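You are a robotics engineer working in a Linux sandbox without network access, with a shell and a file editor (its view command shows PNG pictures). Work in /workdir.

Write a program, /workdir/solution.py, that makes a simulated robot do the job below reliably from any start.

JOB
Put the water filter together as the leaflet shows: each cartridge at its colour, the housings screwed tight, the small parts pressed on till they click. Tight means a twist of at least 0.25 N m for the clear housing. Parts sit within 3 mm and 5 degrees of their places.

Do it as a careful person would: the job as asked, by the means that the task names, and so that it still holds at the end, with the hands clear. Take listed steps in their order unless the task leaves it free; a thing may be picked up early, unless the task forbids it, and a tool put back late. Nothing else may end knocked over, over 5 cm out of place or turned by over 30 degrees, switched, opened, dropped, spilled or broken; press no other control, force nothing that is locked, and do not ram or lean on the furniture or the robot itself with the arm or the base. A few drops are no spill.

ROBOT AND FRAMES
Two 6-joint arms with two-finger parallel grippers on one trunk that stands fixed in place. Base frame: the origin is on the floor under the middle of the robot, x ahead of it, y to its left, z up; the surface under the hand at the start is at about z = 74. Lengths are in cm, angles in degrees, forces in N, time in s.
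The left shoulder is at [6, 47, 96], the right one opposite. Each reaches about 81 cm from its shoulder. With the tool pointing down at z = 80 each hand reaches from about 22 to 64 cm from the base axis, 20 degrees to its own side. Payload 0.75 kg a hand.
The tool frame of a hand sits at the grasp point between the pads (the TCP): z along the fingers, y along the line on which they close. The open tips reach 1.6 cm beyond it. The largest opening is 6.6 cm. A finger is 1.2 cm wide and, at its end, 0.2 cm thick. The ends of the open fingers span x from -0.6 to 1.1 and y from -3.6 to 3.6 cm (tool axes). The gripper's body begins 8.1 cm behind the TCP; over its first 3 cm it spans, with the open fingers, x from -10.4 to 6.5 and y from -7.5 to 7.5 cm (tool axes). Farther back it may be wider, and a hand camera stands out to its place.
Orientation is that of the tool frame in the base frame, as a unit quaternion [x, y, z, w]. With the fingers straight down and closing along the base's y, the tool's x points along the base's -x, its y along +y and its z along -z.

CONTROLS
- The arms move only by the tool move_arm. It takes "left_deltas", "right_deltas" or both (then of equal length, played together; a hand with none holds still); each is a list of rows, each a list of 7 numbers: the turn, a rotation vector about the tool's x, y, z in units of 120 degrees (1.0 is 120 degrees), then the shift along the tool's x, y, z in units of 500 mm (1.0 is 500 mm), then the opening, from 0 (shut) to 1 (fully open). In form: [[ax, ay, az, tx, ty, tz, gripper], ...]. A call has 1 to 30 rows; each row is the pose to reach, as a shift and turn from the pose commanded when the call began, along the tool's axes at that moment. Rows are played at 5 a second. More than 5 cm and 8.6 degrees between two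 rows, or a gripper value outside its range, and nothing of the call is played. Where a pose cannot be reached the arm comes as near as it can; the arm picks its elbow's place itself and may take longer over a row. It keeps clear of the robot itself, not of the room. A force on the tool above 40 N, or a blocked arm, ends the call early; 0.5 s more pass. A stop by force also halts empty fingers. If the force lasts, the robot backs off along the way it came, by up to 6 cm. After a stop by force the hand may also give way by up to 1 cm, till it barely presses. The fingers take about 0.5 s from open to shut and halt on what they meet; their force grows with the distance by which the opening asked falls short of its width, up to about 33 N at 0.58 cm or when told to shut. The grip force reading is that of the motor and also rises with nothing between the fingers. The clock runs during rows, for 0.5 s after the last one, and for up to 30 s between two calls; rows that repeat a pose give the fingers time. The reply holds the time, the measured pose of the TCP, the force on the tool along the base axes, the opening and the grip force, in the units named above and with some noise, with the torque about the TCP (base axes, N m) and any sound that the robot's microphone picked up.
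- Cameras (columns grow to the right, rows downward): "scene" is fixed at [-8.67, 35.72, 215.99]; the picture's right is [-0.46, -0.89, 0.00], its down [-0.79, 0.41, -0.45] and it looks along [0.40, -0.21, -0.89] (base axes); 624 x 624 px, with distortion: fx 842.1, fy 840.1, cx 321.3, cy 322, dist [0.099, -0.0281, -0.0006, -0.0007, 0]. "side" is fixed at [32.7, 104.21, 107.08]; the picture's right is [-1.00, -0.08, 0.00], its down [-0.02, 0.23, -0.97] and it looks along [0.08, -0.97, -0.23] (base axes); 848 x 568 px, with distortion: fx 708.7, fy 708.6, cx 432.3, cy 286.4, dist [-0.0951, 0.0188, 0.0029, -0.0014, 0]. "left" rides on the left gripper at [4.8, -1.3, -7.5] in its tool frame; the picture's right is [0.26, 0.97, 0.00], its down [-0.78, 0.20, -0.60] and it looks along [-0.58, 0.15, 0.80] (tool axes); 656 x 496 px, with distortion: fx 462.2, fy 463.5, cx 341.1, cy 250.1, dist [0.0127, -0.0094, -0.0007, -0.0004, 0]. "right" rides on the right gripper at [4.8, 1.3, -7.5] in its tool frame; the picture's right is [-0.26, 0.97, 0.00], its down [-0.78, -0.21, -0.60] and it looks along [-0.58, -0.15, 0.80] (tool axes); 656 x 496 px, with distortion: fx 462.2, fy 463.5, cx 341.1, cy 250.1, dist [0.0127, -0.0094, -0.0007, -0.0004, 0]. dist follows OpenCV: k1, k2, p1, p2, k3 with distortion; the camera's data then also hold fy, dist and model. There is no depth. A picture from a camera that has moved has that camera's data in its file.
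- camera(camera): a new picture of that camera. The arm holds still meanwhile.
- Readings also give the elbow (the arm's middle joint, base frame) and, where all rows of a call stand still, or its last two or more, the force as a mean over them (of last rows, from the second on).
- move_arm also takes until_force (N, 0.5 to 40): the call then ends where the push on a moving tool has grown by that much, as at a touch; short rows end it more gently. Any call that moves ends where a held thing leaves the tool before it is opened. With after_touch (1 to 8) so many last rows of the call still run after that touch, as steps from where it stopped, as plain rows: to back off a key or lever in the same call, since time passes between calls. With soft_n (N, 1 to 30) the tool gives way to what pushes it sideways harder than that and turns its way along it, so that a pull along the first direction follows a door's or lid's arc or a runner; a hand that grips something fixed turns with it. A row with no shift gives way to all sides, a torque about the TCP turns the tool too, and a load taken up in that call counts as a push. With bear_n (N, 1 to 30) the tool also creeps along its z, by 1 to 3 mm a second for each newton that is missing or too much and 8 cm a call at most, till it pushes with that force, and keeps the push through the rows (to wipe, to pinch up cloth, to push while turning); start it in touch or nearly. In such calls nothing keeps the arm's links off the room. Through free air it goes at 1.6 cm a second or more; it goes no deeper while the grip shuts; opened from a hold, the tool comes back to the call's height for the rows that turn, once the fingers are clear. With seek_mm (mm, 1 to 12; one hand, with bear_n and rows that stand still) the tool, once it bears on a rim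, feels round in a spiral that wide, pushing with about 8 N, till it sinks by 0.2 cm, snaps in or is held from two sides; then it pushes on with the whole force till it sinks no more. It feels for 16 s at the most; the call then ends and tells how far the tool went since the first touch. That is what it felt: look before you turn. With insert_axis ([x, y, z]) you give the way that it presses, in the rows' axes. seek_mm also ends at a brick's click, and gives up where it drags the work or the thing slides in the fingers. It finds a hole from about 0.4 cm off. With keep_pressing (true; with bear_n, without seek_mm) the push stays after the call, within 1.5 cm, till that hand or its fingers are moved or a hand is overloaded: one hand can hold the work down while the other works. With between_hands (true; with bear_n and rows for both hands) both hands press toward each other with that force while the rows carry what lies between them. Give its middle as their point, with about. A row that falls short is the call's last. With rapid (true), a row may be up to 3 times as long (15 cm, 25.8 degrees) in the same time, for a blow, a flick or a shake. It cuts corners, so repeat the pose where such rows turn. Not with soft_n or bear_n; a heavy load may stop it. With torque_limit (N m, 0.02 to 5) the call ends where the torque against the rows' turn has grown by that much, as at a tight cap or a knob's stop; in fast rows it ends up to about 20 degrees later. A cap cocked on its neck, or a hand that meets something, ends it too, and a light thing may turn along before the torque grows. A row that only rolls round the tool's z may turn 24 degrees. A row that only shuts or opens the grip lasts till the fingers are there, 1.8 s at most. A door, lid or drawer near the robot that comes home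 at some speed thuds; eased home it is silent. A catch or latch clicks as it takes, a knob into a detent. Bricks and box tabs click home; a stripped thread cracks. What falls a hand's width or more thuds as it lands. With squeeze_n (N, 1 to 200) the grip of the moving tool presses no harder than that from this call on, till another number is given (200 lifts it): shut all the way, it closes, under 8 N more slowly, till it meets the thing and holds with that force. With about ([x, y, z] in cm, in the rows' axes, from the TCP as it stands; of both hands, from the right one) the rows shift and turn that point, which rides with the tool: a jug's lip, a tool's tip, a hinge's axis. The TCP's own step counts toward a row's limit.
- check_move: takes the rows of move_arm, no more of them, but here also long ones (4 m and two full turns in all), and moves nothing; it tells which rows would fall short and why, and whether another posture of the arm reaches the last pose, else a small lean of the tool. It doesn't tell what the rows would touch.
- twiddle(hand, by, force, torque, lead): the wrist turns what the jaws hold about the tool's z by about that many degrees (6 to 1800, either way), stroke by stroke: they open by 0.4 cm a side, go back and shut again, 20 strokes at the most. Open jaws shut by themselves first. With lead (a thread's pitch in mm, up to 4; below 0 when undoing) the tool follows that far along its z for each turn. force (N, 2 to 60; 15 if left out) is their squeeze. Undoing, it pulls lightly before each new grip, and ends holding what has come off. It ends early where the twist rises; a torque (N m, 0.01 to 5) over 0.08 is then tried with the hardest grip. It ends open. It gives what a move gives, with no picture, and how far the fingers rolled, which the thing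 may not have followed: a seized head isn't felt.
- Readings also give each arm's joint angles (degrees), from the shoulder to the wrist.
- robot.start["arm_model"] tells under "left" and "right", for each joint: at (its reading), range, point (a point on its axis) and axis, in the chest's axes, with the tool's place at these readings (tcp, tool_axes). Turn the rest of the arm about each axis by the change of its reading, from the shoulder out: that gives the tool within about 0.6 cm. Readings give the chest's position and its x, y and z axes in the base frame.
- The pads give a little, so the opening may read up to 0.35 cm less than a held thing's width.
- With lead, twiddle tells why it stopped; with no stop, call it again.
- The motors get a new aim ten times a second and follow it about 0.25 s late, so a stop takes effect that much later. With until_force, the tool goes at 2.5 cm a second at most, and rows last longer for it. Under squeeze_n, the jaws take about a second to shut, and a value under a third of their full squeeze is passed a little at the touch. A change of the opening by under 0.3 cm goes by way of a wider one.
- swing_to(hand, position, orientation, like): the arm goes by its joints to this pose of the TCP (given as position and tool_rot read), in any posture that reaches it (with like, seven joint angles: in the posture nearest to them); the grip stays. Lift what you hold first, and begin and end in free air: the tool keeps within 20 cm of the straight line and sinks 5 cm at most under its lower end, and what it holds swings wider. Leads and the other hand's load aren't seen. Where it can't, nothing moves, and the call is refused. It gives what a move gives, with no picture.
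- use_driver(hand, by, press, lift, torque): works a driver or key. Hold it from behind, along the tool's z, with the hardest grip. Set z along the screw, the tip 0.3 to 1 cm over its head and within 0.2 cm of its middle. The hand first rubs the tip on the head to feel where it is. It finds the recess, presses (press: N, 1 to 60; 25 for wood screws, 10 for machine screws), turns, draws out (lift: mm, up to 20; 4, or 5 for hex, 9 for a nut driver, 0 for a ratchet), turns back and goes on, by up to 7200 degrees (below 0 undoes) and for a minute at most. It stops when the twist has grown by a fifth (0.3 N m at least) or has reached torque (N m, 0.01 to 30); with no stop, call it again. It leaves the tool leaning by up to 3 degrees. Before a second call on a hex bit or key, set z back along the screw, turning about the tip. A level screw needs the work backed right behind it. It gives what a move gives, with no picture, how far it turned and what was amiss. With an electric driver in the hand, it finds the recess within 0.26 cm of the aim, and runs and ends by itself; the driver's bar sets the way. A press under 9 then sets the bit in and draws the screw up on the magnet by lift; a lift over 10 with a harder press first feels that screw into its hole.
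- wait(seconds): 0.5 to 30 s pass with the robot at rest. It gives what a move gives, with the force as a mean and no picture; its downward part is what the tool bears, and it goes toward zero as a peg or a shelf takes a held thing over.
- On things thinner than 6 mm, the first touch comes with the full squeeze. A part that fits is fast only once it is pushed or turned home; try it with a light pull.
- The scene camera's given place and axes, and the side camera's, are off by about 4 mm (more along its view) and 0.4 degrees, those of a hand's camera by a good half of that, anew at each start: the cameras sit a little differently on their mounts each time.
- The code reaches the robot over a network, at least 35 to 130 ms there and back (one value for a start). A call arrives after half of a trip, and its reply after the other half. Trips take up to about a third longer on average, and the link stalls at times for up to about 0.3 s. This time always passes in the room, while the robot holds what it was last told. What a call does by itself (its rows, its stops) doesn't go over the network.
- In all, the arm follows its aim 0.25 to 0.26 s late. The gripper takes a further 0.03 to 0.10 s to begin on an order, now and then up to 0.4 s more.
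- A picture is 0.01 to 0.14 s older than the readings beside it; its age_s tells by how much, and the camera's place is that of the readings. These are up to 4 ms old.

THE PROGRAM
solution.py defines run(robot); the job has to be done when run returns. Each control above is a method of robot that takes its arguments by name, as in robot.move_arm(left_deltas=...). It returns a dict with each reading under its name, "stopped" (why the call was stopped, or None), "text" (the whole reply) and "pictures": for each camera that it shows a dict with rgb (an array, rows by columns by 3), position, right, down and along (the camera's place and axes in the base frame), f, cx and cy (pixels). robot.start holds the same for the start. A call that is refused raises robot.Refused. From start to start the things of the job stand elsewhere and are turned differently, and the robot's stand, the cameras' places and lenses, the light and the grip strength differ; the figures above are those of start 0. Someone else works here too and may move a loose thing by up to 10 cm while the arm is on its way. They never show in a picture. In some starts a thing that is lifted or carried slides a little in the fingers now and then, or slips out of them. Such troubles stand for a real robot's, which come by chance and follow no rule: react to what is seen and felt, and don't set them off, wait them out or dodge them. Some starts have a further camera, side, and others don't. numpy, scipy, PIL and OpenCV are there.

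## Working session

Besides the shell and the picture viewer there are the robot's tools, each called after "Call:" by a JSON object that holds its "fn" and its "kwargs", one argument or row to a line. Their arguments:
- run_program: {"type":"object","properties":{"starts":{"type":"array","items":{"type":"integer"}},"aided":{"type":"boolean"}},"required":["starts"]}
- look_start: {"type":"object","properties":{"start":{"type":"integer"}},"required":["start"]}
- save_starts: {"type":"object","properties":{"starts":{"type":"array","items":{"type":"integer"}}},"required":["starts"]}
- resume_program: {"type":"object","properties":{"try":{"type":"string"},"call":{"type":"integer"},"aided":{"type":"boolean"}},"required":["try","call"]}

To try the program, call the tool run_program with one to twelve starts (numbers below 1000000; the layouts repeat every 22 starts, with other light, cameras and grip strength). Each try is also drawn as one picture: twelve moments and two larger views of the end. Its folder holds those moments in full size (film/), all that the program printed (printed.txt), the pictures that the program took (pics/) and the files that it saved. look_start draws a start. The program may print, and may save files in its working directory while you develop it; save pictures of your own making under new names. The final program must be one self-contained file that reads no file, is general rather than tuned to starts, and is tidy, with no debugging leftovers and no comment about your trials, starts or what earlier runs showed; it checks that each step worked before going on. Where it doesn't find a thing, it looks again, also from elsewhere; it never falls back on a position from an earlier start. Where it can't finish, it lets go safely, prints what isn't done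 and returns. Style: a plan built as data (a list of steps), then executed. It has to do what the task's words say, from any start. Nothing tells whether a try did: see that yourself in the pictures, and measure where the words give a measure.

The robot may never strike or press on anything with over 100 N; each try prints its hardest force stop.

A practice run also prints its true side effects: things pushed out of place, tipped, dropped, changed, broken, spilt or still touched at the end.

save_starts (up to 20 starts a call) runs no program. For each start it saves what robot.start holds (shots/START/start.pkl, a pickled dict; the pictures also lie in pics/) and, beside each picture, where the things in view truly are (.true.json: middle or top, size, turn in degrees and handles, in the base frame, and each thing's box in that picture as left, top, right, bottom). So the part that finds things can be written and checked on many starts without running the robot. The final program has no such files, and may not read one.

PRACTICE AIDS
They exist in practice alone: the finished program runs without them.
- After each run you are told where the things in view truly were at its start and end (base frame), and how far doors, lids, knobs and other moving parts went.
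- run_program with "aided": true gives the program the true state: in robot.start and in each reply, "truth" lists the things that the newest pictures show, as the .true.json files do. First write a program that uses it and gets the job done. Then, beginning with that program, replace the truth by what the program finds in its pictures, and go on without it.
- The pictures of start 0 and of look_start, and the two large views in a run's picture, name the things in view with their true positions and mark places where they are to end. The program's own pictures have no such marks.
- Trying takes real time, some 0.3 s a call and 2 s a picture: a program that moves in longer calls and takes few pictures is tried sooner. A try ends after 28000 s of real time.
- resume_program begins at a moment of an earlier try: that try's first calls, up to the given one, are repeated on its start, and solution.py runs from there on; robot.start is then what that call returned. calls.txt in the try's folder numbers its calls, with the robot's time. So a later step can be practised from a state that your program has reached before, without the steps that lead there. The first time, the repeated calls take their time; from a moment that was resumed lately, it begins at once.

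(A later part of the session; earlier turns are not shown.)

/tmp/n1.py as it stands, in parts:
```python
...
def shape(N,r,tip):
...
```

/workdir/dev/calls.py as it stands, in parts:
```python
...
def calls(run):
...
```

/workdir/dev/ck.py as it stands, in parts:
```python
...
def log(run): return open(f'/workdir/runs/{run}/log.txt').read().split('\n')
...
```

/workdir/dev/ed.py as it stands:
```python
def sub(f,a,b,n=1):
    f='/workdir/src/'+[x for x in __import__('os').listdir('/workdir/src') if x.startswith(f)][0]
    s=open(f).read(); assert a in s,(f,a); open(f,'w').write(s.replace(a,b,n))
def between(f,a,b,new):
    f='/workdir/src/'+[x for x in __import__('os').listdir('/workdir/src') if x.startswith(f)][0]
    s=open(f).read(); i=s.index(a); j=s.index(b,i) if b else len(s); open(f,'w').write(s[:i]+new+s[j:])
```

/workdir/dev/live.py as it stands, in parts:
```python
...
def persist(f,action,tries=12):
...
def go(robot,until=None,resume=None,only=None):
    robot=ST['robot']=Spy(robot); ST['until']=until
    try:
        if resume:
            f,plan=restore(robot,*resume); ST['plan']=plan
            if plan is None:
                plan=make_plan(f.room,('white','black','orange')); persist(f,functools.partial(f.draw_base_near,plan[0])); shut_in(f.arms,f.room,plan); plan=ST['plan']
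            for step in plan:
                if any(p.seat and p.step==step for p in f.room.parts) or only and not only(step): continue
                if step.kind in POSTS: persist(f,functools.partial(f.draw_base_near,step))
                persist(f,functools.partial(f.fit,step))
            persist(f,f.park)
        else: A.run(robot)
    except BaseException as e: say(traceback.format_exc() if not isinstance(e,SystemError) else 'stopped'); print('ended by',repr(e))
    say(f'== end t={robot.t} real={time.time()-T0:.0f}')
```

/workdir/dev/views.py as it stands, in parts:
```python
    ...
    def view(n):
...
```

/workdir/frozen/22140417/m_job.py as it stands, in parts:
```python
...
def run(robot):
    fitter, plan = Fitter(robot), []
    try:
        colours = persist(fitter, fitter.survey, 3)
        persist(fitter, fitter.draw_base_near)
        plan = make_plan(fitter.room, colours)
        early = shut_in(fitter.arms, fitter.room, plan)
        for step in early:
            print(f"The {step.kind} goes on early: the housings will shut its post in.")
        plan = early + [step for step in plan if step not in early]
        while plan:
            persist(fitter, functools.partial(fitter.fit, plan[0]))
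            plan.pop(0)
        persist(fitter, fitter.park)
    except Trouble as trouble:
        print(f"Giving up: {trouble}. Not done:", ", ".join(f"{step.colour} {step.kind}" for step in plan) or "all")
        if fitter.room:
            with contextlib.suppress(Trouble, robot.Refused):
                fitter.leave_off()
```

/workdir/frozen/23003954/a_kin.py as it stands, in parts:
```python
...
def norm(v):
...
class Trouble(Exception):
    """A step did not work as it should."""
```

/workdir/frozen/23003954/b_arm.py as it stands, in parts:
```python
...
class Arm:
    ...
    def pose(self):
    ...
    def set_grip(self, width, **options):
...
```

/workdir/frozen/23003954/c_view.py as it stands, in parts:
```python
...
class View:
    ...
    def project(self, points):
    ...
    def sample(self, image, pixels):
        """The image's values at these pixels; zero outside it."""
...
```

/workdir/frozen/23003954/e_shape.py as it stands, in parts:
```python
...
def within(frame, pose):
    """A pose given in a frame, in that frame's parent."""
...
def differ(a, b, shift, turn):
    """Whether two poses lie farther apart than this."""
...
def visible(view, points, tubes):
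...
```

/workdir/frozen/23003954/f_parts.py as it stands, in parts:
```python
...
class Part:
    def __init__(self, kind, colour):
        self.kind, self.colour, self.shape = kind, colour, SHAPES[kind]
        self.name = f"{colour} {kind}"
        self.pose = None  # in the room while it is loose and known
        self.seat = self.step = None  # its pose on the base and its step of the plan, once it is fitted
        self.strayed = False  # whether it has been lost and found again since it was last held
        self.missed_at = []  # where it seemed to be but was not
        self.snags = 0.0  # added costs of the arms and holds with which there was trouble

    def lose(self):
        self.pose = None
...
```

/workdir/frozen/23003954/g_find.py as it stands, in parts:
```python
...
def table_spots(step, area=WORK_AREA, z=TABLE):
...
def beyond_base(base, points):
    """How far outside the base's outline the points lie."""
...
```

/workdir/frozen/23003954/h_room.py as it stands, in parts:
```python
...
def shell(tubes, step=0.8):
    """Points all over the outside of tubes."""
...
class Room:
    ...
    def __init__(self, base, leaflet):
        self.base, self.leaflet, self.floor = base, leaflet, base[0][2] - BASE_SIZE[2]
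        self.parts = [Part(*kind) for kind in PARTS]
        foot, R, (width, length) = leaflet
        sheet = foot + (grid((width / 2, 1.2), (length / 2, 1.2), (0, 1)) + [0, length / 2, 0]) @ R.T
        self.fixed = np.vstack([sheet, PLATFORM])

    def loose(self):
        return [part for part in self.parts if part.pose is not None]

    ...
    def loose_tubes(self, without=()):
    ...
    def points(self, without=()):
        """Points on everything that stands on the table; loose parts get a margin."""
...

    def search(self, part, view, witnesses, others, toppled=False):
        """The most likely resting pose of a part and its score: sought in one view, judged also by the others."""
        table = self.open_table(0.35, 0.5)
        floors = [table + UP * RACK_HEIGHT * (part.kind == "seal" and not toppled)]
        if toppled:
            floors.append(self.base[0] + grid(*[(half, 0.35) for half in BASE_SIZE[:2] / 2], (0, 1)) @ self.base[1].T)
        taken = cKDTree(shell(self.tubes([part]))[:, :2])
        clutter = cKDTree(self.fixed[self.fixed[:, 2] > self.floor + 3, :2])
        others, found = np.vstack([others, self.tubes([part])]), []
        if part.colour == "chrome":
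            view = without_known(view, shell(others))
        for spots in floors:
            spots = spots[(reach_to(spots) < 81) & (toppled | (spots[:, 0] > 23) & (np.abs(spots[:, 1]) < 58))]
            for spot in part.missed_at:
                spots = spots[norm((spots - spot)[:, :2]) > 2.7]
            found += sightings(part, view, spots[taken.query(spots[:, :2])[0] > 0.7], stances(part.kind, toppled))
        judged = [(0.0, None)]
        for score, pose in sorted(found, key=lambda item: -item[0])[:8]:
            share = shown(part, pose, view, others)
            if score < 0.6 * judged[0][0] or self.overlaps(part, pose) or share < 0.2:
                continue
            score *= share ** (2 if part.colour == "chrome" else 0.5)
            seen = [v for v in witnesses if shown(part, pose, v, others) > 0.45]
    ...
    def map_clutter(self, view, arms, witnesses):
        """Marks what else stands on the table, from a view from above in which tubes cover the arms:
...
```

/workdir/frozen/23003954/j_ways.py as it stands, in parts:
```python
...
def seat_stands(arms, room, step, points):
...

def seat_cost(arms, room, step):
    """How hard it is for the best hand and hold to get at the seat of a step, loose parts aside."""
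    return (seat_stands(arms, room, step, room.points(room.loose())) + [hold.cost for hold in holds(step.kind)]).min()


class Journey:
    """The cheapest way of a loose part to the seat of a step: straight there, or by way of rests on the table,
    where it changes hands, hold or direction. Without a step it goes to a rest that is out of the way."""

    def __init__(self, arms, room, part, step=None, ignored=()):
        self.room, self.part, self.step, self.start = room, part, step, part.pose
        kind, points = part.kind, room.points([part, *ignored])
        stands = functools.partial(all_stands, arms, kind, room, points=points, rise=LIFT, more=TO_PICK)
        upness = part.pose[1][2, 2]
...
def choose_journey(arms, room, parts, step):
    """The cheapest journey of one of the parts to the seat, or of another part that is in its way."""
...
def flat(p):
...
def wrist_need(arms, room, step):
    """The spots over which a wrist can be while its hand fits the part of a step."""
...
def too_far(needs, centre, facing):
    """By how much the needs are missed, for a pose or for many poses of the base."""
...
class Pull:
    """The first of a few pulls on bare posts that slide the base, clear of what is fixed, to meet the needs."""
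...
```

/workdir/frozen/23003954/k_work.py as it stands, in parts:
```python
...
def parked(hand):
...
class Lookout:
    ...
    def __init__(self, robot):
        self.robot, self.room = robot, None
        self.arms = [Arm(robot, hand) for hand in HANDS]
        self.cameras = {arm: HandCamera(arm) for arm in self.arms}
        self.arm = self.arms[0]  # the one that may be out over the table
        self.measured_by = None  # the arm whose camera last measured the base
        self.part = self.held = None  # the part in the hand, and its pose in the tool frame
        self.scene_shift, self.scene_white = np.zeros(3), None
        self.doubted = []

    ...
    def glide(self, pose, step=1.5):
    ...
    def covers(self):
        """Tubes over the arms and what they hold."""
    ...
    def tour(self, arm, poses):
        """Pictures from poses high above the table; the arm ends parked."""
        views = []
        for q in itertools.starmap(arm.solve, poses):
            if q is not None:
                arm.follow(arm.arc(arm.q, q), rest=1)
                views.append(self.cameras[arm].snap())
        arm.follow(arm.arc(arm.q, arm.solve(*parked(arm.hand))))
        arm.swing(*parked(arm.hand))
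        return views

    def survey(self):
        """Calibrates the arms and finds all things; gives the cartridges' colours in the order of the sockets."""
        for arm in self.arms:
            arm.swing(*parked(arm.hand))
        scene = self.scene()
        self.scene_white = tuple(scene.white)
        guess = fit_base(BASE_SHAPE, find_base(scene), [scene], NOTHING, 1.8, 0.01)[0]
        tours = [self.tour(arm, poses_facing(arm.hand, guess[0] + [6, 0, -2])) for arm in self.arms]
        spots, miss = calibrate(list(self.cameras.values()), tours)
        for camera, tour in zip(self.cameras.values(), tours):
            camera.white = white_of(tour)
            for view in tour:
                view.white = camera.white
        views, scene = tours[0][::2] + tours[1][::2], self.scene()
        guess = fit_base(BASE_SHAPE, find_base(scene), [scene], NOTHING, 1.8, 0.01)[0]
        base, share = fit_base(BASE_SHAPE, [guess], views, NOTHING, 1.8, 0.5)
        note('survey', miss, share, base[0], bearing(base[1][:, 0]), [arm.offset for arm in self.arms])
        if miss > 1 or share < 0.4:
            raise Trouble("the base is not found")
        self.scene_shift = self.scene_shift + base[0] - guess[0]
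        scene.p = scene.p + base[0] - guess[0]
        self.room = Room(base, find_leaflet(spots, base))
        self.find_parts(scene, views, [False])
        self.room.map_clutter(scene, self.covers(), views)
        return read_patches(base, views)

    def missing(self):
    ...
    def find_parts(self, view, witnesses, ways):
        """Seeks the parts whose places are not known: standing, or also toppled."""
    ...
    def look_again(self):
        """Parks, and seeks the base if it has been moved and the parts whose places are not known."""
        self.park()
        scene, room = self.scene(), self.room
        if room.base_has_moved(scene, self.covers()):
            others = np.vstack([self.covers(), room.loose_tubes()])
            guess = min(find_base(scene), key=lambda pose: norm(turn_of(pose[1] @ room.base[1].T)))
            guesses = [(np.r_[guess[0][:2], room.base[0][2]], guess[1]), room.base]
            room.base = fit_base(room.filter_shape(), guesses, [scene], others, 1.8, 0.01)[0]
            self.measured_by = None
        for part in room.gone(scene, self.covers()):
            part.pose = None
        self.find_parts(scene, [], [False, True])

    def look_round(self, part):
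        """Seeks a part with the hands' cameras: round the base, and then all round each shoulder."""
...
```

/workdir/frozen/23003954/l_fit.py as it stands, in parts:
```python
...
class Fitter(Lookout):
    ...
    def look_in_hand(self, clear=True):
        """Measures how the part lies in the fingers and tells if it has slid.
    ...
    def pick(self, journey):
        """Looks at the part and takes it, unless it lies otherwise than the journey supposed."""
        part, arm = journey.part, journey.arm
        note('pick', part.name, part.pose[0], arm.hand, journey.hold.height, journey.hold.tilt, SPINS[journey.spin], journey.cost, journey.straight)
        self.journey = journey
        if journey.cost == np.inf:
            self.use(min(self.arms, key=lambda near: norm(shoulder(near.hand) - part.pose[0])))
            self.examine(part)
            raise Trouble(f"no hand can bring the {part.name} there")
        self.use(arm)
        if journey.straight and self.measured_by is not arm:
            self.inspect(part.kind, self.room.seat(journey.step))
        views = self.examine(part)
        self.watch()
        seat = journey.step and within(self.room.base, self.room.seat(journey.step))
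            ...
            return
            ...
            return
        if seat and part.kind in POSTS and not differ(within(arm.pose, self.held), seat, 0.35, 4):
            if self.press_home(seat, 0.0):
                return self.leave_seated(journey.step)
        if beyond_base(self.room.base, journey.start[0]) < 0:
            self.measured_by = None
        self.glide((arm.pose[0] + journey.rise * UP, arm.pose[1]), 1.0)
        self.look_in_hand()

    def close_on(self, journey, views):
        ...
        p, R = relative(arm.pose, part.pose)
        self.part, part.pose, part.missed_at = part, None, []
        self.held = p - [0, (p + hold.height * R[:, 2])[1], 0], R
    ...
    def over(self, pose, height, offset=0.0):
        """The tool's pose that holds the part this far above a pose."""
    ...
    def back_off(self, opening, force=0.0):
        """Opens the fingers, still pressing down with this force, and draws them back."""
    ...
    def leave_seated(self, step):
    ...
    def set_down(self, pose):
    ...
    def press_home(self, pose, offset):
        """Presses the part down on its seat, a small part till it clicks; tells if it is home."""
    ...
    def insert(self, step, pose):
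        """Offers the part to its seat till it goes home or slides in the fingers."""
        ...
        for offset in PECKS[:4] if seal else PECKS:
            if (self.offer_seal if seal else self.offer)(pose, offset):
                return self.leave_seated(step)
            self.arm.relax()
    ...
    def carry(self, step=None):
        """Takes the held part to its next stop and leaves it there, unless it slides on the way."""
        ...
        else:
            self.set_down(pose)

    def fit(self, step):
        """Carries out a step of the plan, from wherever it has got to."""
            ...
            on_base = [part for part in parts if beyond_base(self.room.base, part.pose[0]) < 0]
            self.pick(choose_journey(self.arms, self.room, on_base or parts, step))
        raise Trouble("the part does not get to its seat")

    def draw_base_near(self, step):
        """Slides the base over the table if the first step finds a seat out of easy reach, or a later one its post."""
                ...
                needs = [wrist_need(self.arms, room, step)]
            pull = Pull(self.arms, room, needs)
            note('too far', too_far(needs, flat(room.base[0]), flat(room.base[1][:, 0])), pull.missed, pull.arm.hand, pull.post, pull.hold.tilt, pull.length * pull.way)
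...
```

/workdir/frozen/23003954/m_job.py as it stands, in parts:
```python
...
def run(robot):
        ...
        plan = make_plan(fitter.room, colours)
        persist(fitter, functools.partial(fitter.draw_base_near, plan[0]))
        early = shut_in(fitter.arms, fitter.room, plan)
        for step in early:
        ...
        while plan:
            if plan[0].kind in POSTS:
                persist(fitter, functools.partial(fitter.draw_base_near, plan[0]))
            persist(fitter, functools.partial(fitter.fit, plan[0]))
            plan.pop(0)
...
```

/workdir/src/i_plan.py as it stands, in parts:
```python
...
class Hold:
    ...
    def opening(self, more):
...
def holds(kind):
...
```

View /workdir/pics/s.png

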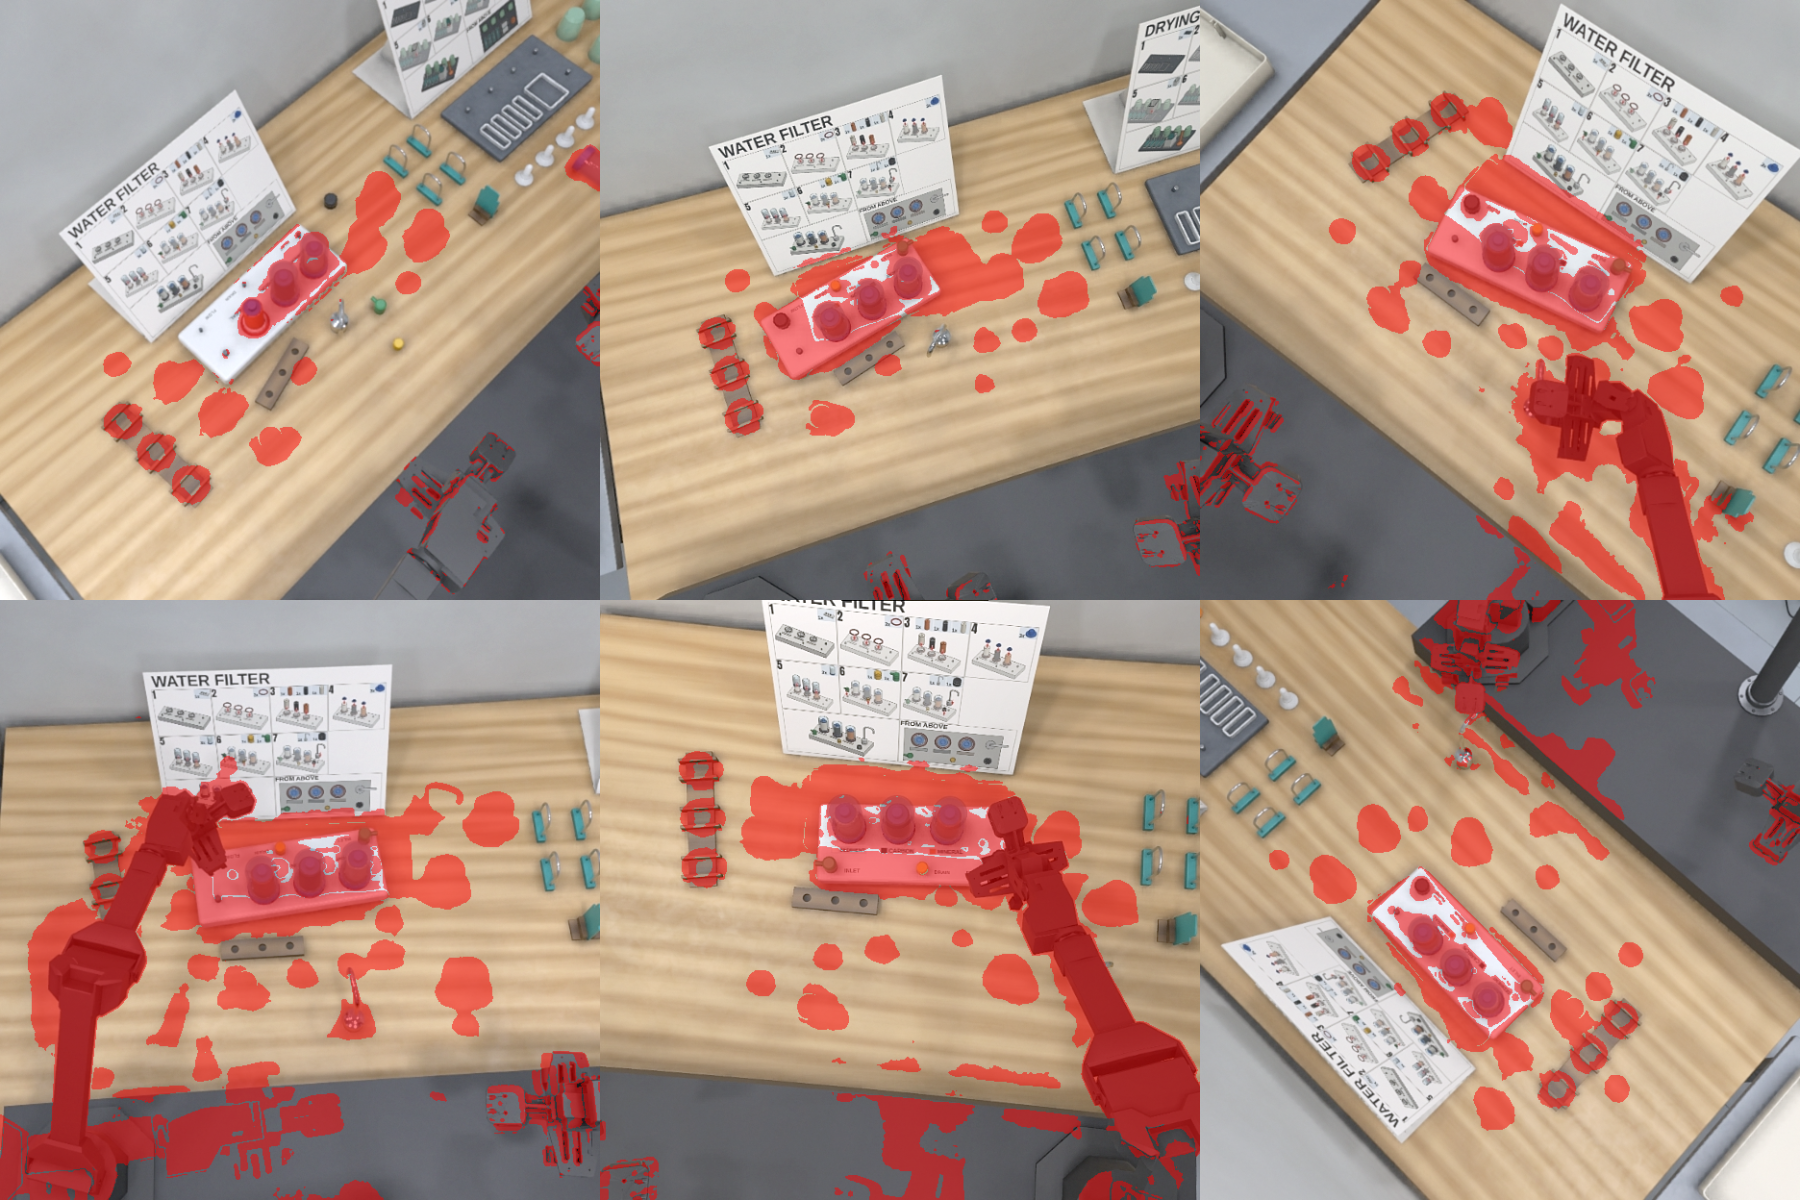

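```bash
cd /workdir && python - <<'E'
import sys; sys.path.insert(0,'dev')
from ed import *
# --- search only where something has changed
sub('f_parts',"""        self.missed_at = []  # where it seemed to be but was not
""","""        self.missed_at = []  # where it seemed to be but was not
        self.handled = False  # whether it has been in a hand
        self.refusals = 0  # how often it would not go on its seat
""")
sub('h_room',"""        self.fixed = np.vstack([sheet, PLATFORM])
""","""        self.fixed = np.vstack([sheet, PLATFORM])
        self.first_sight = None  # the first view from above, and points on the parts in it
        self.changed = table_spots(1.0)  # the spots that are not known to be as they were then
""")
sub('h_room',"""    def search(self, part, view,""",'''    def note_changes(self, view, covers):
        """Compares a view from above with the first one: a part that has been dropped is where something is new."""
        (first, places), spots = self.first_sight, table_spots(1.0, z=self.floor)
        change = norm(cv2.GaussianBlur(np.log((view.tones + 0.1) / (first.tones + 0.1)), (0, 0), 1))
        same = view.sample(cv2.dilate(change, np.ones((5, 5))), view.project(spots + UP)) < 0.15
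        same &= visible(view, spots, covers) & (beyond_base(self.base, spots) > 3)
        self.changed = np.vstack([spots[~same], places])

    def search(self, part, view,''')
sub('h_room',"""            for spot in part.missed_at:
""","""            if part.handled:
                spots = spots[cKDTree(self.changed[:, :2]).query(spots[:, :2])[0] < 2 + part.shape[:, 5].max() / 3]
            for spot in part.missed_at:
""")
sub('k_work',"""        self.room.map_clutter(scene, self.covers(), views)
""","""        self.room.map_clutter(scene, self.covers(), views)
        self.room.first_sight = scene, shell(self.room.loose_tubes())
""")
sub('k_work',"""            part.pose = None
        self.find_parts(scene, [], [False, True])
""","""            part.pose = None
        room.note_changes(scene, self.covers())
        self.find_parts(scene, [], [False, True])
""")
sub('k_work','''        """Pictures from poses high above the table; the arm ends parked."""
        views = []
''','''        """Pictures from poses high above the table; the arm ends parked."""
        views = []
        arm.set_grip(FULL_OPENING)
''')
# --- small parts
sub('l_fit',"""        if seat and part.kind in POSTS and not differ(within(arm.pose, self.held), seat, 0.35, 4):
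            if self.press_home(seat, 0.0):
                return self.leave_seated(journey.step)
        if beyond_base(self.room.base, journey.start[0]) < 0:
            self.measured_by = None
        self.glide((arm.pose[0] + journey.rise * UP, arm.pose[1]), 1.0)
        self.look_in_hand()
""",'''        if seat and part.kind in POSTS and not differ(within(arm.pose, self.held), seat, 0.35, 15):
            self.glide(self.over(seat, 0), 0.25)
            if self.press_home(seat, 0.0):
                return self.leave_seated(journey.step)
        if beyond_base(self.room.base, journey.start[0]) < 0:
            self.measured_by = None
        self.lift()

    def lift(self):
        """Lifts the part that has just been gripped; one that sticks is let go, lest it drag the base along."""
        part, (p, R) = self.part, self.arm.pose
        self.glide((p + self.journey.rise * UP, R), 1.0)
        if self.arm.pose[0][2] < p[2] + 0.8:
            part.pose = within(self.arm.pose, self.held)
            self.back_off(self.journey.hold.opening(TO_PICK))
            raise Trouble(f"the {part.name} does not come up")
        self.look_in_hand()
''')
sub('l_fit',"self.part, part.pose, part.missed_at = part, None, []","self.part, part.pose, part.missed_at, part.handled = part, None, [], True")
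sub('l_fit',"""(pose, offset):
                return self.leave_seated(step)""","""(pose, offset * (1.8 if part.refusals % 2 else 1)):
                return self.leave_seated(step)""")
sub('l_fit',"""        self.measured_by = None
        raise Trouble(f"the {part.name} does not go on")""","""        self.measured_by, part.refusals = None, part.refusals + 1
        raise Trouble(f"the {part.name} does not go on")""")
E
grep -n "rise\|up" runs/035_start156/log.txt | head -3; cat > /tmp/t.py <<'E'
# how far the tool rose at each lift
from ck import *
from calls import calls
out=[]
for d in sorted(glob.glob('/workdir/runs/03[235]_*')):
    run=d.split('/')[-1]; C=calls(run); L=log(run); hand=None
    for l in L:
        w=l.split()
        if len(w)>2 and w[1]=='pick': hand='left' if ' left ' in l else 'right'; what=' '.join(w[2:5])
        if len(w)>2 and w[1]=='closed':
            n=int(w[0])
            try:
                if C[n+1][0]=='move_arm' and C[n+2][0]=='camera': out.append((round(C[n+1][2][hand+'_position'][2]-C[n][2][hand+'_position'][2],2),run,n,what))
            except IndexError: pass
out.sort(); print(len(out)); [print(o) for o in out[:14]]
E
dev/py /tmp/t.py
```

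```text
629
(0.06, '035_start178', 1010, 'green elbow [65.99')
(0.12, '035_start203', 946, 'green elbow [65.08')
(2.31, '032_start111', 258, 'orange cartridge [67.53')
(2.6, '033_start144', 218, 'orange cartridge [79.43')
(2.69, '035_start159', 216, 'orange cartridge [74.70')
(2.76, '035_start181', 246, 'orange cartridge [74.70')
(2.79, '032_start124', 349, 'black cartridge [52.67')
(2.82, '033_start137', 207, 'orange cartridge [74.53')
(2.87, '032_start117', 260, 'black cartridge [48.82')
(2.88, '032_start111', 438, 'clear housing [33.05')
(2.88, '033_start148', 328, 'orange cartridge [73.32')
(2.89, '032_start120', 347, 'clear housing [47.73')
(2.89, '033_start150', 284, 'orange cartridge [57.18')
(2.92, '033_start141', 415, 'orange cartridge [65.77')
```

```bash
cd /workdir && python - <<'E'
import sys; sys.path.insert(0,'dev')
from ed import *
between('j_ways',"def seat_cost(","class Journey",'''def seat_cost(arms, room, step, snags=0.0):
    """How hard it is for the best hand and hold to get at the seat of a step, loose parts aside."""
    costs = seat_stands(arms, room, step, room.points(room.loose()))
    return (costs + [hold.cost for hold in holds(step.kind)] + snags).min()


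''')
sub('l_fit',"""        else:
            self.set_down(pose)
""","""        else:
            self.part.snags = self.part.snags + self.journey.snag * self.journey.straight
            self.set_down(pose)
""")
sub('l_fit',"""            self.pick(choose_journey(self.arms, self.room, on_base or parts, step))
""","""            if step.kind in POSTS and not on_base:
                self.draw_base_near(step, parts[0])
            self.pick(choose_journey(self.arms, self.room, on_base or parts, step))
""")
between('l_fit',"    def draw_base_near(","            pull = Pull(",'''    def draw_base_near(self, step=None, fitting=None):
        """Slides the base over the table if a seat is out of easy reach; with a step, if that of its part is."""
        room = self.room
        for pulls in range(20):
            if self.part:
                self.carry()
                continue
            if step is None:
                needs = ALL_SEATS
                if too_far(needs, flat(room.base[0]), flat(room.base[1][:, 0])) < (0.8 if pulls else 1.8):
                    return
            elif seat_cost(self.arms, room, step, fitting.snags) < 10:
                return
            else:
                needs = [wrist_need(self.arms, room, step)]
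''')
sub('m_job',"persist(fitter, functools.partial(fitter.draw_base_near, plan[0]))\n        early","persist(fitter, fitter.draw_base_near)\n        early")
sub('m_job',"""            if plan[0].kind in POSTS:
                persist(fitter, functools.partial(fitter.draw_base_near, plan[0]))
""","")
E
sed -i "s/persist(f,functools.partial(f.draw_base_near,plan\[0\]))/persist(f,f.draw_base_near)/; /if step.kind in POSTS: persist(f,functools.partial(f.draw_base_near,step))/d" dev/live.py
sed -n '/def fit(self/,/def draw_base(self/p' src/l_fit.py; cat dev/build.py | head -40
```

```text
    def fit(self, step):
        """Carries out a step of the plan, from wherever it has got to."""
        for _ in range(16):
            fitted = [part for part in self.room.parts if part.seat and part.step == step]
            if fitted:
                return (self.tighten if step.kind == "housing" else self.check)(fitted[0])
            if self.part:
                self.carry(step)
                continue
            parts = [part for part in self.room.loose() if (part.kind, part.colour) == (step.kind, step.colour)]
            if not parts:
                self.look_round(next(part for part in self.missing() if (part.kind, part.colour) == step[:2]))
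                continue
            on_base = [part for part in parts if beyond_base(self.room.base, part.pose[0]) < 0]
            if step.kind in POSTS and not on_base:
                self.draw_base_near(step, parts[0])
            self.pick(choose_journey(self.arms, self.room, on_base or parts, step))
        raise Trouble("the part does not get to its seat")

    def draw_base_near(self, step=None, fitting=None):
        """Slides the base over the table if a seat is out of easy reach; with a step, if that of its part is."""
        room = self.room
        for pulls in range(20):
            if self.part:
                self.carry()
                continue
            if step is None:
                needs = ALL_SEATS
                if too_far(needs, flat(room.base[0]), flat(room.base[1][:, 0])) < (0.8 if pulls else 1.8):
                    return
            elif seat_cost(self.arms, room, step, fitting.snags) < 10:
                return
            else:
                needs = [wrist_need(self.arms, room, step)]
            pull = Pull(self.arms, room, needs)
            note('too far', too_far(needs, flat(room.base[0]), flat(room.base[1][:, 0])), pull.missed, pull.arm.hand, pull.post, pull.hold.tilt, pull.length * pull.way)
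            if not pull.length:
                return
            blocking = [part for part in room.loose() if self.blocks(part, pull)]
            if blocking:
                self.pick(Journey(self.arms, room, blocking[0]))
            else:
                self.draw_base(pull)

    def draw_base(self, pull):
# joins the sources into one file, without the development calls
import ast,glob,sys,builtins,symtable
text=''.join(open(f).read() for f in sorted(glob.glob('/workdir/src/*.py')))
drop=set()
for n in ast.walk(ast.parse(text)):
    if isinstance(n,ast.Expr) and any(isinstance(c,ast.Call) and getattr(c.func,'id','') in('note','shot') for c in ast.walk(n)):
        drop|=set(range(n.lineno-1,n.end_lineno))
lines=[l for k,l in enumerate(text.split('\n')) if k not in drop]; text='\n'.join(lines)
top=symtable.symtable(text,'s','exec'); known={s.get_name() for s in top.get_symbols() if s.is_assigned() or s.is_imported() or s.is_namespace()}|set(dir(builtins)); used=set()
def walk(t):
    for s in t.get_symbols():
        if s.is_global() and s.is_referenced():
            used.add(s.get_name())
            if s.get_name() not in known: print('UNDEFINED',s.get_name(),t.get_name())
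    for c in t.get_children(): walk(c)
walk(top); print('unused:',known-used-set(dir(builtins))-{'run'})
tree=ast.parse(text); attrs={n.attr for n in ast.walk(tree) if isinstance(n,ast.Attribute)}
print('unused methods:',[f.name for c in tree.body if isinstance(c,ast.ClassDef) for f in c.body if isinstance(f,ast.FunctionDef) and f.name not in attrs and f.name[0]!='_'])
for k,l in enumerate(lines):
    if len(l)>120: print('long',k+1,l[:60])
out=sys.argv[1] if len(sys.argv)>1 else '/workdir/solution.py'; open(out,'w').write(text); print(len(lines),'lines ->',out)
```

```bash
cd /workdir; ls; ls src keep dev; wc -l src/*; python dev/build.py /tmp/x.py; cat solution.py | head -30
```

```text
dev
frozen
keep
pics
runs
shots
solution.py
src
start0
tbl.py
dev:
__pycache__
all.py
ba.py
basefit.py
build.py
cal.py
cal3.pkl
calls.py
ck.py
colours.py
crop.py
ed.py
ends.py
exp.py
fd.py
fingers.pkl
fingers.py
fingers2.py
fit.py
fit2.py
geo.py
geomfit.py
grip.py
hook.py
ins.py
kin.py
lag.py
launch.sh
lay.py
live.py
mv.py
partfit.py
path.py
pl.py
plot.py
pu.py
py
rp.py
s3.py
sh.py
sheet.py
stats.py
sv.py
t.py
views.py
wv.py

keep:
clean_034.py
room_0.pkl
room_1.pkl
room_11.pkl
room_2.pkl
room_4.pkl
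room_67.pkl
room_77.pkl
room_78.pkl
room_8.pkl
room_9.pkl
src_029
src_034
sv_104.pkl
sv_106.pkl
sv_108.pkl
sv_109.pkl
sv_134.pkl
sv_135.pkl
sv_137.pkl
sv_141.pkl
sv_151.pkl
sv_44.pkl
sv_46.pkl
sv_50.pkl
sv_51.pkl
sv_52.pkl
sv_53.pkl
sv_54.pkl
sv_57.pkl
sv_59.pkl
sv_61.pkl
sv_67.pkl
sv_68.pkl
sv_69.pkl
sv_70.pkl
sv_71.pkl
sv_77.pkl
sv_78.pkl
sv_80.pkl
sv_82.pkl
sv_85.pkl
sv_90.pkl
sv_91.pkl
sv_92.pkl
sv_93.pkl
sv_97.pkl
sv_99.pkl

src:
a_kin.py
b_arm.py
c_view.py
d_calib.py
e_shape.py
f_parts.py
g_find.py
h_room.py
i_plan.py
j_ways.py
k_work.py
l_fit.py
m_job.py
   131 src/a_kin.py
   140 src/b_arm.py
    98 src/c_view.py
   166 src/d_calib.py
   174 src/e_shape.py
    95 src/f_parts.py
   221 src/g_find.py
   186 src/h_room.py
   194 src/i_plan.py
   297 src/j_ways.py
   254 src/k_work.py
   410 src/l_fit.py
    59 src/m_job.py
  2425 total
unused: set()
unused methods: []
2398 lines -> /tmp/x.py
import sys,os; os.environ['SRC']='/workdir/frozen/23003954'; sys.path.insert(0,'/workdir/dev')
import live
def run(robot): live.go(robot,)
```

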